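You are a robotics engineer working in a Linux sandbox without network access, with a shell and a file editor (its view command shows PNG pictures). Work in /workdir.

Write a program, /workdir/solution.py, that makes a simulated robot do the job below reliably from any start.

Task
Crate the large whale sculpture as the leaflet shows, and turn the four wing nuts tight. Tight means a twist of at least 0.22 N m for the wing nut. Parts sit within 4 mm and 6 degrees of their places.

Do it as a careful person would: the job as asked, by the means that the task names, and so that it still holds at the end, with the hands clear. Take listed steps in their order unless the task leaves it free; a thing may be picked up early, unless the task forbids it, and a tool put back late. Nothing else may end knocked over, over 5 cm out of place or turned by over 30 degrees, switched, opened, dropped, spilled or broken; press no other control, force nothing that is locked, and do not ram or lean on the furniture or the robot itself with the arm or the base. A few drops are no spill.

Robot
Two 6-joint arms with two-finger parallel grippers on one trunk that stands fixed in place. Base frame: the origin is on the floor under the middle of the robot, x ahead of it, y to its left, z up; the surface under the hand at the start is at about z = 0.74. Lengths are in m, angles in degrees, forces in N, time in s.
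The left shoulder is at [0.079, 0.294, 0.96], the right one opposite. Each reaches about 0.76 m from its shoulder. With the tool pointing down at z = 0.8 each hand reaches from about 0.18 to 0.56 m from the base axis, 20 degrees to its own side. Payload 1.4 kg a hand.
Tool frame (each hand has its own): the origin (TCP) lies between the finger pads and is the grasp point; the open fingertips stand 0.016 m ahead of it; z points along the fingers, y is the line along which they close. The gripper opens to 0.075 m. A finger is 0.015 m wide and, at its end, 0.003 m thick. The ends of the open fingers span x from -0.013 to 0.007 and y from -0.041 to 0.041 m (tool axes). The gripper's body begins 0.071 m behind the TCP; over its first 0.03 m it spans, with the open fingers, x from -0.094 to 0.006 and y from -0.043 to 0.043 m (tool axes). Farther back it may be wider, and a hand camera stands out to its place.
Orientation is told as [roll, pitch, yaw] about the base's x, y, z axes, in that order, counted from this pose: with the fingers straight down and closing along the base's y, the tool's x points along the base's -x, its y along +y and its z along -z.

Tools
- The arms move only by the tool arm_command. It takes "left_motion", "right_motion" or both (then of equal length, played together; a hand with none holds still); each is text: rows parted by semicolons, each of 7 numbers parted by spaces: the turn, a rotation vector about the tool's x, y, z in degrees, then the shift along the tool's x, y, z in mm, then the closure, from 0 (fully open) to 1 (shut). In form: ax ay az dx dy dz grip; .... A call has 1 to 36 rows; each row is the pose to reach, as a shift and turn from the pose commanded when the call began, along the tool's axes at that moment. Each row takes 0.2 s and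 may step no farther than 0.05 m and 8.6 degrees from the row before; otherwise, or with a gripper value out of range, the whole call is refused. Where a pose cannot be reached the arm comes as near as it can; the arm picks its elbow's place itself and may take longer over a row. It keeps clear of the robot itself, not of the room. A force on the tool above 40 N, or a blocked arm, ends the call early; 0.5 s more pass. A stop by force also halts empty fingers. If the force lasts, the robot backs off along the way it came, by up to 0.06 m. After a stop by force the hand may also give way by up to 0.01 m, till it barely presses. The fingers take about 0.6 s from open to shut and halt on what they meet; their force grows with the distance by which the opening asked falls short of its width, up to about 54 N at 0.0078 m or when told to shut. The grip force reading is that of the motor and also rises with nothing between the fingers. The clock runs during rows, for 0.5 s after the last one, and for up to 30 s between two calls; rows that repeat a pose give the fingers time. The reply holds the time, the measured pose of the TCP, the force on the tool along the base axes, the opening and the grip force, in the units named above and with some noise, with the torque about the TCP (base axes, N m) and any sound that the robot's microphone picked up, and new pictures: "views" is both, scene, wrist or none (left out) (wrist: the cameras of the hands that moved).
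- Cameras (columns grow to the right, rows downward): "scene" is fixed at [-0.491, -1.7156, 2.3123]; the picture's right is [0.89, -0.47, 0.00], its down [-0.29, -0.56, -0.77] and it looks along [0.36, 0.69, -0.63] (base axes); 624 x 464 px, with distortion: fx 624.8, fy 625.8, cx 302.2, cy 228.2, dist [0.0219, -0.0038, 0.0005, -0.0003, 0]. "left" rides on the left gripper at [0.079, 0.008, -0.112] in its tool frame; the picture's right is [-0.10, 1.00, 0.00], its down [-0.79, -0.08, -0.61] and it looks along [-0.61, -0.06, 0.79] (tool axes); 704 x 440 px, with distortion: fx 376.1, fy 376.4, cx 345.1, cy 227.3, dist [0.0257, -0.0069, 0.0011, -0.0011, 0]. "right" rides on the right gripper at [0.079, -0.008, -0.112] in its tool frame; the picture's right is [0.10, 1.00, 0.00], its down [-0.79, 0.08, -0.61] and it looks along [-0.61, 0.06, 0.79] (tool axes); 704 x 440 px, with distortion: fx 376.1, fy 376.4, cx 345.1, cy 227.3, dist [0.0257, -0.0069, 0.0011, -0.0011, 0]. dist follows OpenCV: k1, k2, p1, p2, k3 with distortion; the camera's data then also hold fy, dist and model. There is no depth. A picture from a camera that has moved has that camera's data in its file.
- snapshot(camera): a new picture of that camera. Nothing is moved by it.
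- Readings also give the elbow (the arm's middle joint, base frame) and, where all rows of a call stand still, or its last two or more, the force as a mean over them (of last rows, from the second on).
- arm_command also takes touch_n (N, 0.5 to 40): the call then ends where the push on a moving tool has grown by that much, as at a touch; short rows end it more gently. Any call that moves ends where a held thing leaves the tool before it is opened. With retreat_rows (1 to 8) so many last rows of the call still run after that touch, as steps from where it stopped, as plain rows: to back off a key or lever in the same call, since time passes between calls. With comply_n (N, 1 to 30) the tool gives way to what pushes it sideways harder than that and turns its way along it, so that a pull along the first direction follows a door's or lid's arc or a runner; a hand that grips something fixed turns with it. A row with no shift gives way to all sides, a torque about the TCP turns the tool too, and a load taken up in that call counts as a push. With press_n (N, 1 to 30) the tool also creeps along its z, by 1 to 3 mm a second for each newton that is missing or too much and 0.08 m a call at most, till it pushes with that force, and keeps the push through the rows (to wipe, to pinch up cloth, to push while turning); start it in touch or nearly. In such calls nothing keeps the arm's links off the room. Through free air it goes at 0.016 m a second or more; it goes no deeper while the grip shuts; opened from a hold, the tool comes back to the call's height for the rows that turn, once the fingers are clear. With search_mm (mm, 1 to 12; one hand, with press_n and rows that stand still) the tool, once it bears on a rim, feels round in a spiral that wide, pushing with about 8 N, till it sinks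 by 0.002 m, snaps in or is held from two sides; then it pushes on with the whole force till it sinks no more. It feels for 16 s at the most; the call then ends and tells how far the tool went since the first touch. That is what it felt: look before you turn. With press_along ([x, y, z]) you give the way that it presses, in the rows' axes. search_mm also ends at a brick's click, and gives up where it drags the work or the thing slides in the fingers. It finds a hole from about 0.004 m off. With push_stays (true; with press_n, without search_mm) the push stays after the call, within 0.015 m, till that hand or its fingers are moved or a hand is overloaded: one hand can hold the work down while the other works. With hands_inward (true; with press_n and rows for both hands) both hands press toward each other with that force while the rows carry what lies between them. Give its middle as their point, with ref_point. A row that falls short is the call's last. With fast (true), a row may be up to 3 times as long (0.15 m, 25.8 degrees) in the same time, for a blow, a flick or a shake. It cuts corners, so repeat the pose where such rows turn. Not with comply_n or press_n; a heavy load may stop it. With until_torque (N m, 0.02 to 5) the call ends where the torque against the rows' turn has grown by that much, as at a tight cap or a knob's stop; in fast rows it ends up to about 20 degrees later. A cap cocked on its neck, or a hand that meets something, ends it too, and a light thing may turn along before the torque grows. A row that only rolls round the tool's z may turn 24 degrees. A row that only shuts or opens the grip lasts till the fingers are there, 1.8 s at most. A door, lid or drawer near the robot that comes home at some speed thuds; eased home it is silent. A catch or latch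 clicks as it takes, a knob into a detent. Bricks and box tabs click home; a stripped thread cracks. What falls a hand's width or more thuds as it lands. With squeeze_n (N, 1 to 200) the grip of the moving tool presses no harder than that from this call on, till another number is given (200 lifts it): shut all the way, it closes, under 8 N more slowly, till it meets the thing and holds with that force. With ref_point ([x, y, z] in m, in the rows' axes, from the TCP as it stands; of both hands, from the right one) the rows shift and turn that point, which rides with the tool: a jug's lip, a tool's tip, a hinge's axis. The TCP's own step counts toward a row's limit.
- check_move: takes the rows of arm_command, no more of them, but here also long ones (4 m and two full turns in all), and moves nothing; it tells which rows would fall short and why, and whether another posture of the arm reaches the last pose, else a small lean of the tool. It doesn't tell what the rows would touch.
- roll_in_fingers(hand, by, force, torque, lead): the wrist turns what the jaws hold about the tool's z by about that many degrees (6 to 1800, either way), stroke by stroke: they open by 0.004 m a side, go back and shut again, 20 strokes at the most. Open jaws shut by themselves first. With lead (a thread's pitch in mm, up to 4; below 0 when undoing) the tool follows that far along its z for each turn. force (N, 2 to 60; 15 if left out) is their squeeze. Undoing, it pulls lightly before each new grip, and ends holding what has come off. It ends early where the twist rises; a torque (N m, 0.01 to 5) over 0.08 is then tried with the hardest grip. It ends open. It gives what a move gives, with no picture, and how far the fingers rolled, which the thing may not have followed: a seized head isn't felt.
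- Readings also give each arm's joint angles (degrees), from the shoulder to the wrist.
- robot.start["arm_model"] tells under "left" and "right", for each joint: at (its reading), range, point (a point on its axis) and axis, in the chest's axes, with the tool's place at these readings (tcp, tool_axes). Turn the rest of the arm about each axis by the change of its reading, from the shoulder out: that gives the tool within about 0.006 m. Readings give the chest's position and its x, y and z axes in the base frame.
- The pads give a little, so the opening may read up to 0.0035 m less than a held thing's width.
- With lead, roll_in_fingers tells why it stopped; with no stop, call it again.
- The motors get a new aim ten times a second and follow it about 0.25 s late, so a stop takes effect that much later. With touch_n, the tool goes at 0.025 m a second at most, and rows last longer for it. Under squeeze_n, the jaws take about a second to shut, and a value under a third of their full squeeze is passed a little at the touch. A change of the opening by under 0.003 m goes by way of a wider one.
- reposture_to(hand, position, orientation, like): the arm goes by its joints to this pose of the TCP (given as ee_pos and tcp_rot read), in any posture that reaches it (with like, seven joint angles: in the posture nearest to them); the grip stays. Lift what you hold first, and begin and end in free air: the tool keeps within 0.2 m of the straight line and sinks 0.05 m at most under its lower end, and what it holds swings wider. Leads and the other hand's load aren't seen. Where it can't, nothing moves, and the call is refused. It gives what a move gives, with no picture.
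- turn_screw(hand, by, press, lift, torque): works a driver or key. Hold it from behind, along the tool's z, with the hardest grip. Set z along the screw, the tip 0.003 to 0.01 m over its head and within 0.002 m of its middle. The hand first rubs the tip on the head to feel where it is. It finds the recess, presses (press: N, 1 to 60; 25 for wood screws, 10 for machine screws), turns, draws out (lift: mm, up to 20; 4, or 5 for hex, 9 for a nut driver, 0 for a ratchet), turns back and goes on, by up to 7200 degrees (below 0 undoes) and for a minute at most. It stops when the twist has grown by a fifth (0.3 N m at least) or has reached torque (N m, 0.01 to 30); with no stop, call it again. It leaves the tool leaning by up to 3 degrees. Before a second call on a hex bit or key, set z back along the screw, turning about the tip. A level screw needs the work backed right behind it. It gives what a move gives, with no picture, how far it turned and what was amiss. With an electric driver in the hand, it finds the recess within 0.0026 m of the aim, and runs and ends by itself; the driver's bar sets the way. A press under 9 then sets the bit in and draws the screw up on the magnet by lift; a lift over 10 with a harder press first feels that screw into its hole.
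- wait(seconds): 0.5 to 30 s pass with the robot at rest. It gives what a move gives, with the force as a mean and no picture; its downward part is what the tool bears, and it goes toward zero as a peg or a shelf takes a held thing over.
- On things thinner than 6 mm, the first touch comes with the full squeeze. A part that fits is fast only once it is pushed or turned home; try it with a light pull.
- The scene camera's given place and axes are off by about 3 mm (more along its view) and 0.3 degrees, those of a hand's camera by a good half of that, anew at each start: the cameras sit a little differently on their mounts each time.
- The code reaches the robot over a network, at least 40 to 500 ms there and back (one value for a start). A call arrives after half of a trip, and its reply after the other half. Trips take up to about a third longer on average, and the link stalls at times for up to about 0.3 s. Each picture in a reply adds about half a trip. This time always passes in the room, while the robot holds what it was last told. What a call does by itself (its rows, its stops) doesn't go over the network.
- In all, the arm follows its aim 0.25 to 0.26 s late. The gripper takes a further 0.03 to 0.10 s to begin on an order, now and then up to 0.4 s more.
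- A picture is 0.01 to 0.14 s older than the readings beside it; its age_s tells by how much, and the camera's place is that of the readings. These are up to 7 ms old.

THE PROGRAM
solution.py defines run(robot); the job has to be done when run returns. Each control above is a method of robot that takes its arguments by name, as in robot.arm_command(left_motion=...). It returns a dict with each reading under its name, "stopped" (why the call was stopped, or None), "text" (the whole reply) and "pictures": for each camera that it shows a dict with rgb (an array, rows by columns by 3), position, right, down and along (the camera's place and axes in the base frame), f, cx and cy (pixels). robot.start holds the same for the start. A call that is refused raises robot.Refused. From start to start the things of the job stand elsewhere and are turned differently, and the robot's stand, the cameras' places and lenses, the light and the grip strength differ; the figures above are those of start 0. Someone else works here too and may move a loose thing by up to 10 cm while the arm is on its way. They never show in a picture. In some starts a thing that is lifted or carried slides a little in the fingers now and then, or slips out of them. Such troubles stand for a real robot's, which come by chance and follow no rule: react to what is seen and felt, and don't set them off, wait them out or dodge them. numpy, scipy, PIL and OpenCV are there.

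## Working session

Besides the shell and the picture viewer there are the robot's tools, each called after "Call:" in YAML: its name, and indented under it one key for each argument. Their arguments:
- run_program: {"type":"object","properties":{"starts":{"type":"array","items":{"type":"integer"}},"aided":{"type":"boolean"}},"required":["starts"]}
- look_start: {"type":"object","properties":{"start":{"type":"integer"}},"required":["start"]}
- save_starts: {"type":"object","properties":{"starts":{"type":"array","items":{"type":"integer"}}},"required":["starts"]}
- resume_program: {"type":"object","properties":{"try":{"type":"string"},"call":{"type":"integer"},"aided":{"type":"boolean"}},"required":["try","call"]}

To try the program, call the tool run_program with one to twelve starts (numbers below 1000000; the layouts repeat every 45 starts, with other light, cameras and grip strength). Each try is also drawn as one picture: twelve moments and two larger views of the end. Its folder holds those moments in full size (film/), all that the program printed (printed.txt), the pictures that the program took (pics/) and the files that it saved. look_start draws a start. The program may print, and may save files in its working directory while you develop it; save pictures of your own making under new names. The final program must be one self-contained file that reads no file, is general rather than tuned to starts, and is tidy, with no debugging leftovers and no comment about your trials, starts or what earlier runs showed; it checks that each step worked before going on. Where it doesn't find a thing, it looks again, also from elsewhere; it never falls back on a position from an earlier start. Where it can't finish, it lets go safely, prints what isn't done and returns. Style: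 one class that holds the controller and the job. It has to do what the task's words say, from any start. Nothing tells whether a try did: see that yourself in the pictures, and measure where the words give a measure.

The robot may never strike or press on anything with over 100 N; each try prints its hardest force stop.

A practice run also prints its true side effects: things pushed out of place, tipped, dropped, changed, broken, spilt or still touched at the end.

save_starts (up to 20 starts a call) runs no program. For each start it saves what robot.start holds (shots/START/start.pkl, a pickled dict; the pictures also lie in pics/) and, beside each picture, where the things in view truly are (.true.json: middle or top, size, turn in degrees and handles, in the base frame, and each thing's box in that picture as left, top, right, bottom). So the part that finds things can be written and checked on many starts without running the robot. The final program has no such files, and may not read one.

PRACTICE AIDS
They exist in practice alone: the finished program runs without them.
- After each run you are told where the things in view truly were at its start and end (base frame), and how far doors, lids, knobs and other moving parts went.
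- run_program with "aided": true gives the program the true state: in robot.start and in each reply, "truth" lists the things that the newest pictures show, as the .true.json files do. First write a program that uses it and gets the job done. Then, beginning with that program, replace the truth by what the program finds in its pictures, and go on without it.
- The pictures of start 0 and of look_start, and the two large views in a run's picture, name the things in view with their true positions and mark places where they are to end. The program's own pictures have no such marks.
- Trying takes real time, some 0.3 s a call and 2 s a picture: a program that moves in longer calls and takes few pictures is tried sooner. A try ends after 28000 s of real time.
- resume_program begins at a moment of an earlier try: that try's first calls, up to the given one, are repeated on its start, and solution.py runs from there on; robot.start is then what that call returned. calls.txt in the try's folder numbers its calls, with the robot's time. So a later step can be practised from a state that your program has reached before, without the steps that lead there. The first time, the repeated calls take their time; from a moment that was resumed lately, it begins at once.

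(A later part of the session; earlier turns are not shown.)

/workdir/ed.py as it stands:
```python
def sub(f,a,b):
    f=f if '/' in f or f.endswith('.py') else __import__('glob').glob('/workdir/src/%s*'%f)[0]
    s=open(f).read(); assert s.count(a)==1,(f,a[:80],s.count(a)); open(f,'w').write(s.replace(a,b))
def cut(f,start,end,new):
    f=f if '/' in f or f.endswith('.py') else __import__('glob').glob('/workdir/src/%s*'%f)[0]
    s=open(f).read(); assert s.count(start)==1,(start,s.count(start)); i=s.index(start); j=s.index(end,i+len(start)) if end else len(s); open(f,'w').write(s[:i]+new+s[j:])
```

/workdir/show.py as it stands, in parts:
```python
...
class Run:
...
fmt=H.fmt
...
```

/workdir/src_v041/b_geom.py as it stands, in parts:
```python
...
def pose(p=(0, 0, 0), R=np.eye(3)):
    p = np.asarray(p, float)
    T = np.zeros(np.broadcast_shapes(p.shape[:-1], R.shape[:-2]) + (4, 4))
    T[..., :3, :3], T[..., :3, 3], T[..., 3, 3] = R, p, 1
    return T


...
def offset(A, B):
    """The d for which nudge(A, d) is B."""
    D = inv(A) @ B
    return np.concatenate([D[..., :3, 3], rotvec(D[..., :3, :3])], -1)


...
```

```bash
cd /workdir && tail -c +29400 src/i_carry.py; cat src/j_nuts.py src/k_run.py
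```

```text
    # ------------------------------------------------------------ the wing nuts

    def start_thread(self, arm, seat, way):
        """Gives the held nut a first turn on its rod, as far as the hand can go, and lets it go."""
        nut, poses = arm.held, seat.T @ about(2, np.arange(0, 91, 6) * -DEG) @ way
        postures = self.readings_for(arm, self.tool_for(arm, poses) @ pose(np.outer((0, -STANDOFF), EZ))[:, None])
        usable = np.isfinite(strain(postures).sum(0)) & (self.clearance(arm, postures[0], nut.width + PLAY, self.obstacles()) > 1.5 * MM)
        count = max(np.cumprod(usable).sum(), 1)
        self.bear_down(arm, poses[np.r_[:count, count - 1]], np.r_[np.full(count, 3.0), 0])
        self.let_go(arm)
        self.reset(nut, poses[count - 1], spread(0.5, 5))
        nut.seat, seat.thing = seat, nut

    def plan_stroke(self, nut):
        """The arm that can turn the nut farthest in one grip, and its tool's poses over the nut's foot, clockwise."""
        yaws, best = about(2, np.arange(240, -241, -5) * DEG), (-np.inf, None, None)
        for arm in self.arms:
            for tilt in range(-10, 61, 5):
                R = tool_turn(0, tilt)
                lowest = apply(pose(R=R), np.array([(6.5, 0, 16), (-5, 0, 16)]) * MM)[:, 2].min()
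                tools = yaws @ pose(-(R @ (-1.5, 0, 10)) * (MM, MM, 0) + EZ * (3 * MM - lowest), R)
                postures = np.array([self.readings_for(arm, shifted(tools, (*nut.seat.T[:2, 3], z * MM))) for z in NUT_TRAVEL])
                costs = strain(postures, 3).max(0)
                usable = np.isfinite(costs)
                if usable.any():
                    usable[usable] = self.clearance(arm, postures[1, usable], AROUND_NUT, self.obstacles(nut), beside=PARKED) > 2 * MM
                for first in np.flatnonzero(usable):
                    last = first + np.cumprod(usable[first:first + 34]).sum()
                    worth = 5 * (last - first) - 0.1 * abs(tilt) - 8 * costs[first:last].max()
                    best = max(best, (worth, arm, tools[first:last]), key=lambda option: option[0])
        if best[1] is None or len(best[2]) < 12:
            raise RuntimeError("no hand can turn one of the nuts")
        return best[1:]

    def see_nut(self, arm, nut):
        """Finds the turn and the height of a nut on its rod; tells whether it is there."""
        view = self.look(arm, nut)
        view.T = self.tool(arm) @ arm.mount
        heights = np.arange(NUT_TRAVEL[1] - 1, NUT_TRAVEL[0] + 3)
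        tries = np.array([flat(*nut.seat.T[:2, 3] / MM, z, yaw) for z in heights for yaw in range(0, 180, 5)])
        scores = self.support([view], nut.part.shape, tries, 2)
        self.reset(nut, tries[scores.argmax()], spread(np.array([0.4, 0.4, 1.5]), np.array([1.0, 1.0, 6])))
        return self.track(view, nut).found

    def twist(self, arm, nut):
        """The torque with which the hand turns the nut clockwise, as the motors tell it."""
        return arm.torque[2] + np.cross(self.tool(arm)[:3, 3] - nut.seat.T[:3, 3], arm.force)[2]

    def screw_down(self, seat):
        """Turns a nut down its rod, stroke by stroke, and tight."""
        nut = seat.thing
        arm, tools = self.plan_stroke(nut)
        height, idle, missed = float(np.clip(nut.T[2, 3] / MM, *NUT_TRAVEL[::-1])), [0.06], 0

        def stroke():
            return shifted(tools, (*seat.T[:2, 3], height * MM))

        self.make_room(arm, self.readings_for(arm, stroke()))
        nears = self.readings_for(arm, stroke() @ pose(EZ * -STANDOFF))
        start = (strain(nears, -30) + np.linspace(0, 1, len(nears))).argmin()
        self.travel(arm, nears[start], AROUND_NUT)
        self.see_nut(arm, nut)
        self.slide(arm, stroke()[start], 10 * MM)
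        try:
            for count in range(650 // len(tools) + 4):
                self.turn_back(arm, stroke())
                if count % 4 == 3 or missed:
                    if self.see_nut(arm, nut):
                        height = max((height + nut.T[2, 3] / MM) / 2, NUT_TRAVEL[1])
                    elif missed > 1:
                        break
                seat.done = self.wind(arm, nut, stroke(), height - NUT_TRAVEL[1], idle)
                if seat.done:
                    break
                missed = missed + 1 if arm.width < 8 * MM else 0
                height = max(height - PITCH * len(tools) * 5 / 360, NUT_TRAVEL[1])
        finally:
            self.set_opening(arm, AROUND_NUT)
            self.back_off(arm)
        seen = self.see_nut(arm, nut)
        self.note(arm, "tight", nut.T[None, :3, 3])
        if not seen and not seat.done:
            seat.thing, nut.seat, nut.lost = None, None, True
            raise RuntimeError("a nut has come off its rod")
        seat.done = seat.done and not (seen and nut.T[2, 3] > (NUT_TRAVEL[1] + 2.5) * MM)
        if not seat.done:
            raise RuntimeError("a nut is not yet down and tight")

    def turn_back(self, arm, tools):
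        """Opens the fingers round a nut and takes the hand back to the first of these tool poses."""
        for _ in range(3):
            back = self.readings_for(arm, tools[np.r_[self.place_in(arm, tools):0:-4, 0]])
            if not self.drive(arm, back, 1 - AROUND_NUT / OPEN, wait=True, fast=True):
                return
        raise RuntimeError("the hand was stopped beside a nut")

    def place_in(self, arm, tools):
        """The index of the pose in tools that is turned most like the arm's tool."""
        return int(norm(offset(self.tool(arm), tools)[:, 3:]).argmin())

    def wind(self, arm, nut, tools, left, idle):
        """Grips the nut and turns it through these tool poses, in shorter steps when few millimetres of thread are left and
        when it grows stiff. idle collects the twists of free running. Tells whether the nut has come tight."""
        postures, place = self.readings_for(arm, tools), 0
        self.set_opening(arm, 0.0)
        for _ in range(len(tools) + 5):
            running = max(np.median(idle), 0.05)
            extra = self.twist(arm, nut) - running
            self.note(arm, "twist %.1f %d %.2f" % (left, place, extra), offset(tools[place], self.tool(arm)).reshape(2, 3) * [[1], [MM / DEG]])
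            if extra > TIGHT:
                self.call("wait", seconds=0.5)
                if self.twist(arm, nut) - running > TIGHT - 0.05:
                    return arm.width > 8 * MM
            elif extra < 0.12 and place:
                idle.append(extra + running)
            if place == len(tools) - 1:
                break
            last = min(place + (1 if extra > 0.12 else 7 if left < 0.9 else 11 if left < 2 else len(tools)), len(tools) - 1)
            rows = postures[np.r_[place + 3:last:3, last, last]]
            guard = dict(until_torque=0.5) if len(rows) > 5 else {}
            push = np.outer(np.r_[np.full(len(rows) - 1, 2.0 * (left > 3.3)), 0], np.r_[-EZ, 0, 0, 0])
            stopped = self.drive(arm, rows, push=push, fast=len(rows) > 2, **guard)
            place = self.place_in(arm, tools) if stopped else last
        return False

    # ------------------------------------------------------------ the job

    def shelves(self, area):
        """Where within an area something may come to lie: each place's corners and height."""
        places = [(area, TABLE * MM)]
        for thing in self.things:
            if thing.part.deck is not None and not thing.lost:
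                corners = apply(thing.T, np.vstack(thing.part.shape.corners))[:, :2]
                within = np.array([np.maximum(corners.min(0), area[0]), np.minimum(corners.max(0), area[1])])
                if (within[0] < within[1]).all():
                    places.append((within, thing.T[2, 3] + thing.part.deck * MM))
        return places

    def refind(self, thing):
        """Searches for a thing that is not where it was thought to be: near that place first, then everywhere."""
        points, part = grid(self.bench, 15 * MM, (TABLE + 2) * MM), thing.part
        was, views = thing.T[:3, 3].copy(), []
        self.reset(thing, pose(-EZ), spread(1, 1))
        wishes = np.exp(-(norm(points[:, :2] - was[:2]) / 0.11) ** 2)
        for reach in (0.14, 0.2, 0.3, 1.0, 1.0):
            self.keep_high(part is not self.kit.nut)
            views += [self.scan(points, wishes) for _ in range(2 if reach < 1 else 3)]
            for _ in range(0 if reach < 0.2 else 2):
                self.inspect(views, [part], was, reach)
            self.keep_high(False)
            area = np.clip(was[:2] + [[-reach], [reach]], *self.bench + [[-0.015], [0.015]])
            found = [fit for rests in (part.rests[:1], part.rests[1:]) if rests
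                     for within, level in self.shelves(area) for fit in self.detect(views, part, rests, within, level=level)]
            if found:
                T = max(found, key=lambda fit: fit.merit).T
                self.reset(thing, T, self.resting(T, 3, 2))
                thing.lost = False
                return
            wishes = wishes + 0.3 * (norm(points[:, :2] - was[:2]) < 1.5 * reach)

    def free_hands(self):
        """Stands whatever a hand still holds on the bench."""
        for arm in self.arms:
            if arm.held:
                self.check_hold(arm, 1.5, 3.0)
                self.slide(arm, shifted(self.tool(arm), EZ * self.lift_of(arm.held)), 8 * MM)
                self.put_down(arm, self.spot_for(arm))

    def advance(self, seats):
        """One move toward finishing these seats."""
        part = seats[0].part
        self.keep_high(False)
        self.free_hands()
        for thing in [t for t in self.things if t.lost and (t.T[2, 3] > -0.5 or t.part is part)]:
            self.refind(thing)
            if thing.lost and thing.part is part:
                raise LookupError("a " + part.name + " cannot be found")
        loose_nuts = [seat for seat in seats if seat.thing and seat.part is self.kit.nut]
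        if loose_nuts:
            return self.screw_down(loose_nuts[0])
        move = None if seats[0].foreseen else self.plan_ahead(seats)
        for seat in seats if move is None else ():
            seat.foreseen = True
        move = move or self.plan([seat for seat in seats if seat.part is part])
        if not np.isfinite(move.cost):
            raise LookupError("no hand can bring a " + part.name + " to its place")
        self.carry(move)
        if move.seat and move.seat.thing:
            move.seat.done = part is not self.kit.nut

    def do_step(self, name):
        seats, troubles = self.steps[name], 0
        for _ in range(4 * len(seats) + 12):
            left = [seat for seat in seats if not seat.done]
            if not left:
                return
            try:
                self.advance(left)
            except (RuntimeError, self.robot.Refused) as trouble:
                print(f"{name}: {trouble}")
                troubles += 1
                if troubles > 9:
                    break
        raise RuntimeError(f"the {name} could not be put right")

    def do_job(self):
        try:
            self.survey()
            for name in self.steps:
                self.do_step(name)
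        except (RuntimeError, LookupError, self.robot.Refused) as trouble:
            print("Giving up:", trouble)
        self.stand_clear()
        left = [name for name, seats in self.steps.items() if not all(seat.done for seat in seats)]
        print("Not done: " + ", ".join(left) if left else "The whale is crated and the four wing nuts are tight.")

    def stand_clear(self):
        """Puts down what the hands hold and folds the arms away."""
        for action in (self.free_hands, lambda: self.park(self.left), lambda: self.park(self.right)):
            try:
                action()
            except (RuntimeError, self.robot.Refused) as trouble:
                print("Standing clear:", trouble)


def run(robot):
    Crater(robot).do_job()
```

```bash
cd /workdir && cat harness.py && cat show.py | head -80 && cat mock.py && ls -d 041* && cat ed.py build.py
```

```text
import glob,pickle,sys,time,json,os,io,traceback
os.environ.setdefault('OMP_NUM_THREADS','1');os.environ.setdefault('OPENBLAS_NUM_THREADS','1')
_src=''.join(open(_f).read() for _f in sorted(glob.glob('/workdir/src/*.py')))
import linecache; linecache.cache['all.py']=(len(_src),None,_src.splitlines(True),'all.py')
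exec(compile(_src,'all.py','exec'))
cv2.setNumThreads(1)
np.set_printoptions(precision=2,suppress=True,linewidth=200)
U6=np.repeat([MM,DEG],3)
def parts_of(kit):
    d={p.name:p for p in vars(kit).values() if isinstance(p,Record)}
    for n,(a,b) in kit.racks.items(): d[n+' rack']=a; d[n+' rack empty']=b
    return d
def dumps(obj,kit):
    ids={id(p):n for n,p in parts_of(kit).items()}
    f=io.BytesIO(); P=pickle.Pickler(f); P.persistent_id=lambda o:ids.get(id(o)) if isinstance(o,Record) else None; P.dump(obj); return f.getvalue()
def loads(b,kit):
    P=pickle.Unpickler(io.BytesIO(b)); d=parts_of(kit); P.persistent_load=lambda n:d[n]; return P.load()
def fmt(T): return '(%.1f %.1f %.1f|%s)'%(*(T[:3,3]/MM),' '.join('%.1f'%a for a in Rotation.from_matrix(T[:3,:3]).as_euler('xyz',degrees=True)))
def tilt(T): return np.degrees(np.arccos(-T[2,2]))
def describe(p):
    G=p.thing.part.grasps[p.grasp]; sk=norm(offset(G,p.reach)[3:])/DEG
    s='%s%.0f'%(p.arm.name[0],tilt(p.thing.T@p.reach))+('s%.0f'%sk if sk>1 else '')+('R' if p.thing.part.rough[p.grasp] else '')
    if p.meeting is not None: s+='><%.0f,%.0f'%(tilt(p.meeting@G),tilt(p.meeting@p.thing.part.grasps[p.second])); G=p.thing.part.grasps[p.second]
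    if p.seat: s+='/%.0f'%tilt(p.seat.T@p.end.way@G)+('v%.0f'%(p.end.drop/MM) if p.end.drop else '')+('L' if p.end.lean else '')
    else: s+='*'
    return s+':%.1f'%p.cost
WALL=85*60
SKIP=('survey','robot','kit','room','stand','log','shots','last_view','out','t0')
class Dev(Crater):
    def __init__(self,robot,resume=None):
        self.log=[];self.shots=[];self.last_view=None;self.n=0;self.clock=0;self.out=open('trace.txt','a');self.t0=time.time()
        if resume is None: Crater.__init__(self,robot); return
        self.robot,self.kit,self.room,self.stand=robot,make_kit(),room_shape(),stand_shape()
        vars(self).update(loads(open(resume,'rb').read(),self.kit))
        for arm in self.arms: arm.lookouts=lookouts(arm.side); arm.balls=hand_balls(arm.side)
        new=make_steps(self.kit); self.ghosts=[]; self.floor=TABLE*MM
        for t in self.things: t.grudges=np.zeros(2*len(t.part.grasps)); t.stopovers=0
        for name,seats in self.steps.items():
            for a,b in zip(seats,new[name]): vars(a).update(vars(b),thing=a.thing,done=getattr(a,'done',bool(a.thing)))
        print('resumed',resume,self.clock,robot.start['clock'])
    def say(self,*a,show=False):
        s='[%d %.0f] '%(self.n,self.clock)+' '.join(str(x) for x in a); self.out.write(s+'\n'); self.out.flush()
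        if show: print(s)
    def flush_view(self):
        v=self.last_view
        if v is not None:
            self.shots.append(dict(n=v.n,arm=v.arm.name,T=self.tool(v.arm)@v.arm.mount,mount=v.arm.mount,q=v.q,width=v.arm.width,prior=v.prior,T0=v.T0,tag=getattr(v,'tag',''),
                things=[(t.part,self.where(t)) for t in self.things],free=np.packbits(v.free)[::1].tobytes() if False else cv2.imencode('.png',v.free)[1]))
            self.last_view=None
    def call(self,control,**a):
        self.flush_view()
        if time.time()-self.t0>WALL: raise ValueError('wall limit')
        r=Crater.call(self,control,**a); self.n+=1; self.clock=r['clock']
        self.log.append((self.n,control,a,{k:v for k,v in r.items() if k!='pictures'},[self.tool(x) for x in self.arms],[x.aim for x in self.arms]))
        if r.get('stopped'): self.say('STOPPED',control,r['stopped'])
        if 'out of reach' in r['text']: self.say('SHORT',[l for l in r['text'].split('\n') if 'out of reach' in l])
        if 'sound' in r['text'].lower(): self.say('SOUND',[l for l in r['text'].split('\n') if 'sound' in l.lower()])
        return r
    def picture(self,arm):
        v=Crater.picture(self,arm); v.n=self.n; v.prior=[self.where(t) for t in self.things]; v.T0=v.T; v.q=arm.q; self.last_view=v; return v
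    def track(self,view,thing,*a,**k):
        T0=inv(self.tool(view.arm))@self.where(thing); f=Crater.track(self,view,thing,*a,**k)
        if f.seen: self.say('  track',view.arm.name,thing.part.name,'ok' if f.found else 'NO','share %.2f seen %.0f sur %.0f'%(f.share,f.seen,getattr(f,'surprise',0)),offset(T0,inv(self.tool(view.arm))@self.where(thing))/U6)
        return f
    def detect(self,views,part,*a,**k):
        t=time.process_time(); F=Crater.detect(self,views,part,*a,**k)
        self.say('detect',part.name,'%.1fs'%(time.process_time()-t),*['\n      %s share %.2f merit %.0f lead %.0f'%(fmt(f.T),f.share,f.merit,f.lead) for f in F]); return F
    def note(self,arm,tag,miss):
        self.say(tag,*(miss/MM).round(1),'F',arm.force.round(0),'w %.1f'%(arm.width/MM))
    def settle(self,arm,goal,within,*a,**k):
        n=self.n; m=Crater.settle(self,arm,goal,within,*a,**k); self.say('settle %.2f in %d'%(m/MM,self.n-n)); return m
    def carry(self,m):
        self.say('MOVE',m.thing.part.name,fmt(m.thing.T),describe(m),'pinch',m.thing.part.pinches[m.grasp]/MM,'to',fmt(m.seat.T if m.seat else m.spot))
        Crater.carry(self,m)
    def advance(self,seats):
        try: Crater.advance(self,seats)
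        except Exception as e: self.say('TROUBLE',repr(e),traceback.extract_tb(e.__traceback__)[-2].name); raise
        finally: self.checkpoint(seats[0].part.name[:4])
    def survey(self):
        Crater.survey(self); self.checkpoint('survey')
    def search(self,views,thing,*a,**k):
        T0=self.where(thing); r=Crater.search(self,views,thing,*a,**k); self.say('  search',thing.part.name,r,offset(T0,self.where(thing))/U6); return r
    def plan_stroke(self,nut):
        arm,tools=Crater.plan_stroke(self,nut); self.say('STROKE',arm.name,fmt(nut.T),5*len(tools)-5,'tilt %.0f'%np.degrees(np.arccos(-tools[0][2,2]))); return arm,tools
    def claim(self,arm,thing,k):
        Crater.claim(self,arm,thing,k); self.say('grip w %.1f'%(arm.width/MM))
    def checkpoint(self,name):
        self.flush_view()
        open('ck_%s_%d.pkl'%(name,self.n),'wb').write(dumps({k:v for k,v in vars(self).items() if k not in SKIP},self.kit)); self.save()
    def save(self):
        self.flush_view()
        open('log.pkl','wb').write(dumps((self.log,self.shots),self.kit))
def guarded(J,f):
    try: f()
    except Exception as e:
        J.say(traceback.format_exc()); print(traceback.format_exc()[-300:])
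    J.checkpoint('end'); J.say('end cpu %.0f wall %.0f'%(time.process_time(),time.time()-J.t0),show=True)
from dev import *
import harness as H
class Run:
    def __init__(s,name,kit=None):
        s.dir='/workdir/runs/'+name; s.kit=kit or make_kit(); s.log,s.shots=H.loads(open(s.dir+'/log.pkl','rb').read(),s.kit)
    def view(s,sh):
        if isinstance(sh,int): sh=[x for x in s.shots if x['n']==sh][0]
        N=[e[0] for e in s.log if 'views' in e[2]]; F=sorted(glob.glob(s.dir+'/pics/*.png'),key=lambda f:int(f.split('/')[-1].split('_')[0]))[-len(N):]
        f=F[N.index(sh['n'])][:-4]; assert f.endswith(sh['arm'])
        p=json.load(open(f+'.json')); p=p.get('camera',p)
        p['rgb']=cv2.imread(f+'.png')[...,::-1]; p.setdefault('f',p.get('fx'))
        v=make_view(p); v.T=sh['T']; v.free=cv2.imdecode(sh['free'],0); v.sh=sh; v.rgb=p['rgb']; v.items=[(pt.shape,T) for pt,T in sh['things']]; v.arm=Record(mat=None)
        return v
    def state(s,name='end'):
        f=sorted(glob.glob(s.dir+'/ck_%s_*.pkl'%name))[-1] if not name.endswith('.pkl') else s.dir+'/'+name
        J=Crater.__new__(Crater); vars(J).update(H.loads(open(f,'rb').read(),s.kit)); J.kit=s.kit; J.room=room_shape(); J.stand=stand_shape(); J.ghosts=[]
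        for arm in J.arms: arm.balls=hand_balls(arm.side)
        J.floor=TABLE*MM
        for t in J.things: t.grudges=np.zeros(2*len(t.part.grasps)); t.stopovers=0
        return J
fmt=H.fmt
if __name__=='__main__':
    # show.py run n1,n2,.. [cols] [scale] [crop x0,y0,x1,y1] [raw]
    R=Run(sys.argv[1]); a=sys.argv[2]
    ns=[x['n'] for x in R.shots if int(a.split('-')[0])<=x['n']<=int(a.split('-')[1])] if '-' in a else [int(x) for x in a.split(',')]
    cols=int(sys.argv[3]) if len(sys.argv)>3 else 3; sc=float(sys.argv[4]) if len(sys.argv)>4 else 0.7
    crop=[int(x) for x in sys.argv[5].split(',')] if len(sys.argv)>5 and ',' in sys.argv[5] else None
    ims=[]
    for n in ns:
        v=R.view(n); ims.append(draw(v,[] if 'raw' in sys.argv else v.items,max(sc,1),crop,rgb=v.rgb,mask='mask' in sys.argv))
    sheet(ims,'/workdir/tmp/a.png',cols,min(sc,1),ns)
# kinematic smoke test: real planning/motion code, perfect arms, no vision
from show import *
import sim, traceback
_R=Run('036_start91',sim.KIT); _S=_R.state('survey')
class Mock(Crater):
    def __init__(s,J,verbose=False):
        vars(s).update(vars(J)); s.robot=Record(Refused=KeyError); s.n=0; s.expect=0; s.verbose=verbose; s.out=[]; s.tw=0; s.low=99; s.hang=True
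        for a,b in zip(s.arms,_S.arms):
            a.lens=b.lens; a.mount=b.mount; a.lookouts=lookouts(a.side); a.aim=chain(a.side,a.q)[6]; a.force=np.zeros(3); a.torque=np.zeros(3); a.mat=None
        s.P=np.eye(len(s.P))*1e-8
    def call(s,control,**a): s.n+=1; return dict(text='',stopped=None)
    def send(s,arm,aims,grip=None,**o):
        assert np.isfinite(aims).all()
        g0=arm.grip; r=Crater.send(s,arm,aims,grip,**o)
        if abs(arm.grip-g0)>1e-6: arm.width=max((1-arm.grip)*OPEN,s.expect if s.closing else 0)
        return r
    closing=False
    def set_opening(s,arm,width,**o):
        s.closing=width==0; r=Crater.set_opening(s,arm,width,**o); s.closing=False; return r
    def drive(s,arm,rows,*a,**k):
        r=Crater.drive(s,arm,rows,*a,**k); rows=np.array(rows)
        over=np.maximum(LIMITS[0]-rows,rows-LIMITS[1]).max()/DEG
        if over>1.5: s.out.append('LIM%.0f@%s'%(over,s.caller()))
        gap=s.clearance(arm,rows,arm.width,s.obstacles(*s.target)).min()/MM
        if gap<-1.5:
            o=s.other(arm); far=np.radians([-90,-22,106,78,90,0]); g2=s.clearance(arm,rows,arm.width,[],beside=far).min()/MM; g3=s.clearance(arm,rows,arm.width,s.obstacles(*s.target),beside=far).min()/MM
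            kind='self' if g2<gap+0.1 else 'thing' if g3<gap+0.1 else 'arm'
            if not(kind=='arm' and gap>-15 and 'hand_over' in s.caller()) and not('is_caught' in s.caller() and gap>-3): s.out.append('HIT%.0f%s@%s'%(gap,kind,s.caller()))
        arm.q=np.clip(rows[-1],*LIMITS); arm.sag=np.zeros(6); return r
    target=[]
    def caller(s): return '.'.join([f.name for f in traceback.extract_stack() if f.filename=='all.py' and f.name not in('follow','slide','bear','bear_down','drive','do_job','do_step','advance','carry')][-2:])
    def learn_sag(s,*a): pass
    def picture(s,arm): s.n+=1; return Record(arm=arm,T=s.tool(arm)@arm.mount)
    def track(s,*a,**k): return Record(found=True,share=1.0,seen=100)
    def is_gone(s,*a): return False
    def masks_for(s,*a): return None
    def support(s,views,shape,tries,*a): return np.zeros(len(tries))
    def search(s,views,thing,cov,guesses=(),likely=None):
        if likely is not None:
            high=(apply(thing.T,thing.part.shape.middle)-apply(likely,thing.part.shape.middle))[2]
            thing.T=likely@pose(EZ*high*0.5)@about(1,0.06) if high>0.03 and s.hang else likely
        return True
    def pick(s,m): s.expect=m.thing.part.widths[m.grasp]-0.0007; s.target=[m.thing]; Crater.pick(s,m)
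    def hand_over(s,g,meet,k): s.expect=g.held.part.widths[k]-0.0007; Crater.hand_over(s,g,meet,k)
    def is_caught(s,arm): Crater.is_caught(s,arm); return True
    def screw_down(s,seat): s.expect=0.0147; s.tw=0; s.target=[seat.thing]; Crater.screw_down(s,seat)
    def twist(s,arm,nut): s.tw+=1; return 0.05+max(s.tw-20,0)*0.1
    def see_nut(s,arm,nut): Crater.see_nut(s,arm,nut); nut.T=shifted(nut.seat.T,-EZ*0.0062*(s.tw>20)); return True
    def tamp(s,t,seat): a=Crater.tamp(s,t,seat); s.out.append('tamp-'+a.name[0]); return a
    def post_helper(s,arm,*a):
        c=Crater.post_helper(s,arm,*a)
        if len(c)<2 and arm.held.part is not s.kit.nut: s.out.append('nohelp')
        return c
    def carry(s,m):
        s.out.append('\n   '*s.verbose+m.thing.part.name[:2]+':'+H.describe(m)); Crater.carry(s,m)
    def advance(s,seats):
        try: Crater.advance(s,seats)
        except (RuntimeError,LookupError) as e: s.out.append('!!(%s@%s)'%(e,'.'.join(f.name for f in traceback.extract_tb(e.__traceback__)[-4:-1]))); raise
    def survey(s): pass
    def refind(s,t): t.lost=False
def run_mock(J,verbose=False):
    M=Mock(J,verbose); import io,contextlib; f=io.StringIO()
    with contextlib.redirect_stdout(f):
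        try: M.do_job()
        except Exception: M.out.append(traceback.format_exc())
    ok='whale is crated' in f.getvalue()
    o=M.out if verbose else [x if x[2]!=':' else x.split(':')[0]+':'+x.split(':')[1] for k,x in enumerate(M.out) if x[2]!=':' or (k+1<len(M.out) and M.out[k+1][2]!=':')]
    return ok,M,o
if __name__=='__main__':
    for i in eval(sys.argv[1]):
        t=time.time()
        J=Run(i,sim.KIT).state('survey') if isinstance(i,str) else sim.world(i)
        if isinstance(i,str): J.steps=make_steps(J.kit)
        ok,M,o=run_mock(J,len(sys.argv)>2); print(i,'OK' if ok else 'FAIL','%.0fs'%(time.time()-t),M.n,*o,flush=True)ls: cannot access '041*': No such file or directory
```

```bash
cd /workdir && ls; ls tries 2>/dev/null | tail -20; cat tn.sh; cat t_truth.py; cat src/f_arm.py
```

```text
__pycache__
ba.py
build.py
calfit.py
dev.py
drop.py
e1.py
e2.py
e3.py
e4.py
ed.py
explib.py
harness.py
kin.py
mock.py
old
pics
q.py
q2.py
replay.py
runs
shots
show.py
sim.py
simall.sh
solution.py
src
src_v031
src_v034
src_v039
src_v040
src_v041
start0
t1.py
t_a.py
t_aim.py
t_b.py
t_c.py
t_conf.py
t_d.py
t_d2.py
t_edge.py
t_err.py
t_f.py
t_far.py
t_fr.py
t_fr2.py
t_hy.py
t_hy2.py
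t_hy3.py
t_l.py
t_log.py
t_m.py
t_mini.py
t_mos.py
t_mosaic.py
t_n.py
t_n2.py
t_nut.py
t_probe.py
t_probe2.py
t_q.py
t_r.py
t_s.py
t_short.py
t_st.py
t_st2.py
t_sum.py
t_sync.py
t_sync2.py
t_sync3.py
t_top.py
t_truth.py
t_w.py
t_w2.py
t_way.py
t_why.py
t_why2.py
t_why3.py
t_x.py
t_y.py
t_z.py
tmp
tn.sh
tools_lay.py
tools_sheet.py
tr.sh
tw.sh
zoom.py
#!/bin/bash
sed -n '/MOVE lid/,$p' runs/$1/trace.txt | sed -n '/MOVE nut/,$p' | grep -v "settle\|detect nut [0-9.]*s$\|track [a-z]* \(base\|post\|lid\)\|nut ok share 0.[89]\|nut ok share 1\|twist" | sed 's/ F \[/ F[/; s/  */ /g' | cut -c1-125
from show import *
# t_truth.py run name n0 n1 : truth entries in crate frame
R=Run(sys.argv[1]); last=None
for n,control,a,r,tools,aims in R.log:
    if int(sys.argv[3])<=n<=int(sys.argv[4]) and r.get('truth'):
        s=[{k:v for k,v in t.items() if k not in('name','size','box','boxes','handles')} for t in r['truth'] if sys.argv[2] in t['name']]
        if s and s!=last: print(n,s)
        last=s or last


# ---------------------------------------------------------------- the arms

LIMITS = np.radians([[-142, 167], [-82, 112], [32, 169], [-82, 82], [8, 172], [-115, 115]]).T   # where it follows truly
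STIFFNESS = np.array([80.0, 80.0, 80.0, 12.0, 10.0, 10.0])       # N m a radian
# An arm's errors, as (expected, standard deviation): each joint's offset, a share that changes from posture to posture,
# its play, its give per N m and its play under weight; then the nudge of the arm's root and that of its tool.
ERRORS = [(np.zeros(6), np.radians([1.0, 1.0, 1.0, 3.0, 3.0, 3.0])),
          (np.zeros(6), np.radians([0.08, 0.08, 0.08, 0.12, 0.12, 0.12])),
          (np.radians([0.11, 0.05, 0.03, 0.03, 0.03, 0.03]), np.radians(np.full(6, 0.04))),
          (np.radians([0.0, 0.04, 0.04, 0.4, 0.3, 0.3]), np.radians([0.001, 0.03, 0.05, 0.15, 0.2, 0.2])),
          (np.radians([0.0, 0.0, 0.0, 0.1, 0.14, 0.05]), np.radians([0.001, 0.001, 0.001, 0.1, 0.06, 0.06])),
          (np.zeros(6), np.r_[np.array([10, 10, 5]) * MM, np.radians([0.3, 0.3, 0.3])]),
          (np.zeros(6), np.r_[np.full(3, 2.5 * MM), np.radians([0.25, 0.25, 0.25])])]
ARM_STATES = 6 * len(ERRORS)
LOCAL, ROOT, TOOL = slice(6, 12), slice(30, 36), slice(36, 42)


def about(axis, angle):
    T = np.zeros(np.shape(angle) + (4, 4))
    i, j = (axis + 1) % 3, (axis + 2) % 3
    T[..., axis, axis] = T[..., 3, 3] = 1
    T[..., i, i] = T[..., j, j] = np.cos(angle)
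    T[..., j, i] = np.sin(angle)
    T[..., i, j] = -T[..., j, i]
    return T


def shoulder(side):
    return np.array([0.06, -0.3 * side, 0.96])


def chain(side, q):
    """The frames after each joint and the tool's, in the robot's frame; side is 1 on the right and -1 on the left."""
    steps = ((shoulder(side), 2, side), ((0.02, 0, 0), 1, 1), ((0, 0, 0.264), 1, 1), ((-0.06, 0, 0.245), 1, 1),
             ((0, 0, 0.074), 0, side), ((0, 0, 0), 1, 1))
    frames = [np.eye(4)]
    for k, (step, axis, sign) in enumerate(steps):
        joint = about(axis, sign * q[..., k])
        joint[..., :3, 3] = step
        frames.append(frames[-1] @ joint)
    return frames[1:] + [frames[-1] @ pose((0.044, 0.1663 * side, 0), np.array([[1, 0, 0], [0, 0, side], [0, -side, 0]]))]


def joint_axes(side, frames):
    """Each joint's point and direction."""
    axes = [sign * F[..., :3, axis] for F, axis, sign in zip(frames, (2, 1, 1, 1, 0, 1), (side, 1, 1, 1, side, 1))]
    return np.stack([F[..., :3, 3] for F in frames[:6]], -2), np.stack(axes, -2)


def jacobian(side, frames):
    """How the joints nudge the tool, in its own axes."""
    points, axes = joint_axes(side, frames)
    R, p = frames[6][:3, :3], frames[6][:3, 3]
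    return np.vstack([(np.cross(axes, p - points) @ R).T, (axes @ R).T])


def joints_for(side, T):
    """The joint angles that put the tool at T; the elbow is straight where T is out of reach."""
    w = apply(T, (-0.044, 0, -0.1663)) - shoulder(side)
    q1 = np.arctan2(w[..., 1], w[..., 0])
    z = (about(2, -q1) @ T)[..., :3, 2]
    q5 = np.arccos(np.clip(side * z[..., 1], -1, 1))
    pitch = wrap(np.arctan2(z[..., 0], z[..., 2]) - np.pi / 2) + np.pi / 2
    out, up = np.hypot(w[..., 0], w[..., 1]) - 0.02 - 0.074 * np.sin(pitch), w[..., 2] - 0.074 * np.cos(pitch)
    upper, fore = 0.264, np.hypot(0.06, 0.245)
    bend = np.arccos(np.clip((out ** 2 + up ** 2 - upper ** 2 - fore ** 2) / (2 * upper * fore), -1, 1))
    q2 = np.arctan2(out, up) - np.arctan2(fore * np.sin(bend), upper + fore * np.cos(bend))
    q3 = bend + np.arctan2(0.06, 0.245)
    x = (about(0, -side * q5) @ about(1, -pitch) @ about(2, -q1) @ T)[..., :3, 0]
    return np.stack([side * q1, q2, q3, pitch - q2 - q3, q5, np.arctan2(-x[..., 2], x[..., 0])], -1)


def within_range(side, q):
    """The posture within the joints' range that puts the tool nearest to where q puts it."""
    goal, weights = chain(side, q)[6], np.repeat([1 / MM, 5 / DEG], 3)
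    q, held = q.copy(), np.zeros(6, bool)
    while (beyond := np.clip(q, *LIMITS) - q).any():
        worst = np.abs(beyond).argmax()
        q[worst], held[worst] = np.clip(q, *LIMITS)[worst], True
        for _ in range(3):
            frames = chain(side, q)
            A = (jacobian(side, frames) * weights[:, None])[:, ~held]
            q[~held] += np.linalg.solve(A.T @ A + 100 * np.eye(A.shape[1]), A.T @ (offset(frames[6], goal) * weights))
    return q


def weight_torques(side, frames, load=0.0):
    """The torque on each joint from the arm's own weight and from a load in newtons."""
    points, axes = joint_axes(side, frames)
    links = (points[..., 1:4, :] + points[..., 2:5, :]) / 2
    places = [*np.moveaxis(links, -2, 0), points[..., 4, :], apply(frames[6], (-0.035, 0, -0.1)), frames[6][..., :3, 3]]
    torques = 0
    for place, newtons, last in zip(places, (12.8, 8.8, 4.4, 3.4, 7.8, load), (1, 2, 3, 4, 5, 5)):
        arm = place[..., None, :] - points
        torques = torques + newtons * (arm[..., 0] * axes[..., 1] - arm[..., 1] * axes[..., 0]) * (np.arange(6) <= last)
    return torques


def friction(side, q):
    """How far each moving joint trails its aim; the shoulder's friction grows with its load."""
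    load = abs(weight_torques(side, chain(side, q))[1])
    return np.radians([0.18, 0.12 + 0.055 * load, 0.33, 0.26, 0.22, 0.28])


def strain(q, margin=2):
    """How awkward a posture is: infinite beyond the joints' range, and growing toward its ends."""
    room = np.minimum(q - LIMITS[0], LIMITS[1] - q) / DEG
    cost = (np.maximum(1 - room / (10, 10, 18, 7, 30, 10), 0) ** 2).sum(-1)
    return np.where(room.min(-1) > margin, cost, np.inf)


def finger_bodies(width):
    """The corners of the convex pieces of the fingers and of the gripper's body, in the tool's frame."""
    pieces = ([(6.5, 16, 0, 3), (-5, 16, 0, 3), (-29, -10, 0.5, 7), (7, -10, 0.5, 7)],
              [(7, -10, 0.5, 7), (-29, -10, 0.5, 7), (-55, -36, 1.5, 17), (-55, -61, 2, 25), (8.5, -61, 2, 25), (8, -51, 2, 25)],
              [(-55, -36, 1.5, 17), (-96, -51, 2, 25), (-96, -61, 2, 25), (-55, -61, 2, 25)])
    bodies = [np.array([(x, s * (width / MM / 2 + y), z) for x, z, *faces in piece for y in faces]) * MM
              for piece in pieces for s in (1, -1)]
    return bodies + [np.array([(x, y, z) for x in (7, -97) for y in (-half, half) for z in levels]) * MM
                     for half, levels in ((43, (-71, -86)), (37, (-61, -71)))]


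def fingertip_shape():
    """The outline of the open fingers' ends as the hand's camera sees it."""
    pieces = block(rectangle(100, 90, -45), -86, -80)
    for s in (1, -1):
        line = np.array([(7, 44.6, -10), (6.5, 40.3, 16.5), (6.5, 37.5, 16), (-4.5, 37.5, 16), (-27, 37.5, -10)]) * (1, s, 1)
        pieces += [piece for a, b in zip(line, line[1:]) for piece in edge(a, b, EX, -EZ)]
    return make_shape(pieces, 1.5)


def tool_turn(heading, tilt, yaw=0.0):
    """The tool's axes when it leans by tilt toward the heading and is rolled by yaw; all in degrees."""
    return turn(EZ * heading * DEG) @ turn(EY * -tilt * DEG) @ turn(EZ * yaw * DEG) * (-1, 1, -1)


def lookouts(side):
    """Postures well above the bench from which to search it."""
    poses = [pose(shoulder(side) + (radius, 0, height), tool_turn(0, tilt, yaw)) for radius in (0.26, 0.34, 0.42, 0.5)
             for height in (0.0, 0.07, 0.14) for tilt in (-12, 4, 20, 35) for yaw in (-70, -35, 0, 35, 70)]
    postures = joints_for(side, np.array(poses))
    postures = postures[strain(postures) < 0.3]
    return np.concatenate([postures + np.eye(6)[0] * heading * DEG for heading in range(-60, 70, 14)])


def hand_balls(side):
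    """Balls that cover the hand: middle, radius and the finger (1, -1, or 0 for none) that each moves with."""
    balls = []
    for z, edge_x, thick in ((14.4, -6.5, 3.2), (9, -11.5, 4), (2, -18, 5), (-7, -26, 6.5), (-19, -38, 11), (-33, -52, 17),
                             (-48, -80, 24)):
        r = thick / 2
        for x in np.linspace(7 - r, edge_x + r, int((7 - edge_x - thick) / max(4.5, 1.4 * r)) + 2):
            balls += [(x, s * r, z, r, s) for s in (1, -1)]
    balls += [(x, y, -73, 15, 0) for x in (-4, -30, -57, -84) for y in (-32, -11, 11, 32)]
    balls += [(-46, 0, z, 34, 0) for z in (-110, -145, -180)] + [(x, -4 * side, -119, 8, 0) for x in (0, 20, 40, 58)]
    return np.array(balls + [(83, -8 * side, -118, 17, 0)]) * (MM, MM, MM, MM, 1)


def spread_hand(balls, width):
    """Middles and radii of the hand's balls at an opening."""
    return balls[:, :3] + np.multiply.outer(width, balls[:, 4:] * EY / 2), balls[:, 3]


def arm_balls(frames):
    """Middles and radii of balls that cover the upper arm, the forearm and the wrist."""
    links = ((1, [(0, 0, 160, 40), (0, 0, 210, 40)]),
             (2, [(0, 0, 0, 50), (-55, 33, 32, 47), (-55, -33, 32, 47), (-60, 0, 85, 41), (-58, 0, 140, 41), (-62, 0, 195, 43),
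                  (-58, 0, 250, 54)]),
             (4, [(0, 0, 0, 36), (-70, 0, 0, 46)]))
    middles = [apply(frames[k], np.array(balls)[:, :3] * MM) for k, balls in links]
    return np.concatenate(middles, -2), np.array([ball[3] for _, balls in links for ball in balls]) * MM
```

```bash
cd /workdir && cat build.py ed.py; ls runs | tail -16; grep -n "^\[1[23][0-9] " runs/041_start170/trace.txt | cut -c1-200 | head -50; cat > q.py <<'E'
from show import *
import sim
R=Run('041_start170',sim.KIT)
for n,control,a,r,tools,aims in R.log:
    if 118<=n<=131:
        print(n,control,[ (k,len(v.split(';')) if isinstance(v,str) and 'motion' in k else v) for k,v in a.items()],r['stopped'],fmt(tools[0]),'aim-read',(offset(pose(r['left_ee_pos']),pose(aims[0][:3,3]))[:3]/MM).round(0),r['left_wrist_force'],r['left_joint angles'],'|R',r['right_joint angles'])
E
python q.py
```

```text
import sys,glob
src=''.join(open(f).read() for f in sorted(glob.glob('/workdir/src/*.py')))
mode=sys.argv[1]
if mode=='dev':
    h=open('/workdir/harness.py').read(); h=h[h.index('cv2.setNumThreads'):]
    src=src[:src.index('def run(robot):')]+'import pickle,time,io,traceback\n'+h+'\ndef run(robot):\n    J=Dev(robot); guarded(J,J.do_job)\n'
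elif mode=='noscrew':
    h=open('/workdir/harness.py').read(); h=h[h.index('cv2.setNumThreads'):]
    src=src[:src.index('def run(robot):')]+'import pickle,time,io,traceback\n'+h+'''
class NoScrew(Dev):
    def screw_down(self,seat):
        arm,_=self.plan_stroke(seat.thing); self.say('SEE',self.see_nut(self.last_arm,seat.thing),fmt(seat.thing.T)); seat.done=True
    def start_thread(self,arm,*a):
        self.last_arm=None; Dev.start_thread(self,arm,*a); self.last_arm=arm
def run(robot):
    J=NoScrew(robot); guarded(J,J.do_job)
'''
elif mode=='survey':
    h=open('/workdir/harness.py').read(); h=h[h.index('cv2.setNumThreads'):]
    src=src[:src.index('def run(robot):')]+'import pickle,time,io,traceback\n'+h+'\ndef run(robot):\n    J=Dev(robot); guarded(J,J.survey); print([t.part.name for t in J.things if t.lost])\n'
elif mode=='resume':
    src='''import sys
sys.path.insert(0,'/workdir')
from harness import *
def run(robot):
    J=Dev(robot,resume='/workdir/runs/%s')
    def job():
        %s
    guarded(J,job)
'''%(sys.argv[2],sys.argv[3] if len(sys.argv)>3 else 'J.survey=lambda:None; J.do_job()')
open('/workdir/solution.py','w').write(src)
def sub(f,a,b):
    f=f if '/' in f or f.endswith('.py') else __import__('glob').glob('/workdir/src/%s*'%f)[0]
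    s=open(f).read(); assert s.count(a)==1,(f,a[:80],s.count(a)); open(f,'w').write(s.replace(a,b))
def cut(f,start,end,new):
    f=f if '/' in f or f.endswith('.py') else __import__('glob').glob('/workdir/src/%s*'%f)[0]
    s=open(f).read(); assert s.count(start)==1,(start,s.count(start)); i=s.index(start); j=s.index(end,i+len(start)) if end else len(s); open(f,'w').write(s[:i]+new+s[j:])
040_start123
040_start124
040_start125
041_start126
041_start127
041_start128
041_start129
041_start130
041_start131
041_start132
041_start133
041_start134
041_start160
041_start165
041_start170
042_start126
110:[122 400] settle 0.26 in 2
111:[123 401] grip w 41.7
112:[125 403]   track left base ok share 0.93 seen 112 sur 3 [ 0.18  0.31  0.07 -0.01  0.23  0.14]
113:[125 403]   track left whale NO share 0.52 seen 35 sur 2 [0. 0. 0. 0. 0. 0.]
114:[125 403] search ['0.52/41', '0.59/39'] F [ 1. -0. -2.] w 41.7
115:[125 403]   search whale False [0. 0. 0. 0. 0. 0.]
116:[129 426] STOPPED arm_command stopped in row 8 (left hand): the arm was blocked; the commanded pose is now the measured one
117:[131 428]   track left base ok share 0.90 seen 95 sur 9 [-4.2  -0.54 -0.74 -0.19 -0.01 -0.09]
118:[131 428]   track left whale ok share 0.62 seen 29 sur 3 [-1.86  0.08  2.64  0.68  4.37  0.34]
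119:[131 428] search ['0.60/31', '0.60/31'] F [-1.  1.  1.] w 41.5
120:[131 428]   track left whale NO share 0.59 seen 30 sur 0 [0. 0. 0. 0. 0. 0.]
121:[131 428]   search whale False [-0.15 -0.01  0.2   0.06  0.32  0.01]
122:[132 432] down [-10.8 -56.9  21.9] [-7.3  2.4  7.4] F [-1.  8.  9.] w 41.5
123:[134 434] STOPPED arm_command stopped in row 4 (left hand): the held thing left the tool; the commanded pose is now the measured one
124:[136 437]   track left base ok share 0.76 seen 138 sur 6 [-1.44 -2.01  0.4  -0.09  0.12 -0.22]
125:[136 437]   track left whale NO share 0.35 seen 68 sur 16 [0. 0. 0. 0. 0. 0.]
126:[139 448]   track right base ok share 0.90 seen 489 sur 4 [-1.03 -0.79 -0.49 -0.11 -0.01  0.08]
118 arm_command [('views', 'wrist'), ('left_motion', 1)] None (115.8 371.3 17.9|-179.3 53.9 124.3) aim-read [ 2. -2. -4.] [-3.2, -0.1, 1.1] [0.4, 55.5, 0.0, 80.0, 5.4, 48.4, -38.7] |R [21.0, 48.3, 0.0, 72.4, 50.6, 93.8, 19.2]
119 arm_command [('left_motion', 1)] None (117.2 368.8 18.1|-179.9 54.2 123.7) aim-read [ 2.  1. -4.] [0.8, 0.2, 0.5] [0.7, 55.6, 0.0, 80.2, 4.6, 48.5, -38.5] |R [21.0, 48.3, 0.0, 72.4, 50.6, 93.8, 19.2]
120 arm_command [('left_motion', 5)] None (132.0 344.4 -2.0|-179.9 54.1 123.5) aim-read [-17.  23.  12.] [-4.0, 0.3, 0.5] [3.4, 61.3, 0.0, 74.3, 3.1, 50.0, -35.9] |R [21.0, 48.3, 0.0, 72.4, 50.6, 93.8, 19.2]
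121 arm_command [('left_motion', 1)] None (133.1 344.5 -1.1|179.8 54.2 123.2) aim-read [ 0. -1. -6.] [-2.1, -0.1, 1.2] [3.4, 61.3, 0.0, 74.0, 3.1, 50.0, -36.0] |R [21.0, 48.3, 0.0, 72.3, 50.6, 93.8, 19.2]
122 arm_command [('left_motion', 1)] None (133.1 345.4 -2.7|180.0 53.9 123.8) aim-read [ 1. -1. -4.] [-2.3, 0.0, 1.6] [3.4, 61.4, 0.0, 74.0, 3.1, 50.4, -35.7] |R [21.0, 48.3, 0.0, 72.3, 50.6, 93.8, 19.2]
123 arm_command [('left_motion', 1)] None (133.2 344.5 -2.9|-179.5 54.3 124.1) aim-read [-3.  0. -8.] [-2.0, 0.7, 0.7] [3.4, 61.6, 0.0, 74.0, 2.9, 49.9, -35.4] |R [21.0, 48.3, 0.0, 72.3, 50.6, 93.8, 19.2]
124 arm_command [('left_motion', 2)] None (129.9 346.1 7.5|-178.1 53.2 125.5) aim-read [  0.  -1. -20.] [-1.0, -0.3, -2.7] [3.4, 59.9, 0.0, 73.7, 6.2, 50.3, -35.5] |R [21.0, 48.2, 0.0, 72.3, 50.6, 93.8, 19.2]
125 arm_command [('views', 'wrist'), ('left_motion', 1)] None (129.9 345.9 7.6|-178.1 53.2 125.5) aim-read [ 8. -2. 19.] [1.9, 0.5, -2.4] [3.4, 59.9, 0.0, 73.7, 6.2, 50.4, -35.5] |R [21.0, 48.2, 0.0, 72.3, 50.6, 93.8, 19.2]
126 arm_command [('right_motion', 13)] None (130.7 345.0 9.0|-178.5 53.3 125.0) aim-read [ 7. -2. 18.] [0.3, -0.2, -2.2] [3.4, 59.8, 0.0, 73.6, 6.2, 50.4, -35.5] |R [-7.8, -22.2, 0.0, 105.7, 78.6, 90.1, 0.0]
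127 arm_command [('left_motion', 36)] None (-108.2 -95.1 20.3|168.9 53.9 148.2) aim-read [253. 445.  -3.] [0.2, 7.5, 3.5] [67.6, 75.7, 0.0, 38.7, 20.2, 129.2, 28.4] |R [-7.8, -22.2, 0.0, 105.7, 78.8, 90.1, 0.0]
128 arm_command [('left_motion', 1)] None (-108.3 -95.5 20.3|168.4 54.1 148.0) aim-read [-36. -40.  -1.] [2.6, 2.9, 3.6] [67.8, 76.1, 0.0, 38.2, 20.4, 129.7, 28.4] |R [-7.8, -22.2, 0.0, 105.7, 78.8, 90.1, 0.0]
129 arm_command [('left_motion', 8)] stopped in row 8 (left hand): the arm was blocked; the commanded pose is now the measured one (-111.4 -89.1 17.7|163.8 54.9 145.4) aim-read [ 3. -6.  2.] [0.1, -1.1, 0.4] [68.5, 75.1, 0.0, 41.2, 18.7, 132.9, 27.8] |R [-7.8, -22.2, 0.0, 105.8, 78.7, 90.2, 0.1]
130 arm_command [('views', 'wrist'), ('left_motion', 1)] None (-111.6 -90.4 17.3|164.6 54.9 145.8) aim-read [-0.  1.  0.] [-0.5, 1.3, 0.5] [68.4, 75.1, 0.0, 41.2, 18.5, 132.4, 27.8] |R [-7.8, -22.2, 0.0, 105.8, 78.7, 90.2, 0.1]
131 arm_command [('views', 'wrist'), ('left_motion', 1)] None (-111.6 -90.4 17.3|164.6 54.9 145.8) aim-read [-0.  1.  0.] [-0.5, 2.0, 1.6] [68.4, 75.1, 0.0, 41.2, 18.5, 132.4, 27.8] |R [-7.8, -22.2, 0.0, 105.8, 78.7, 90.2, 0.1]
```

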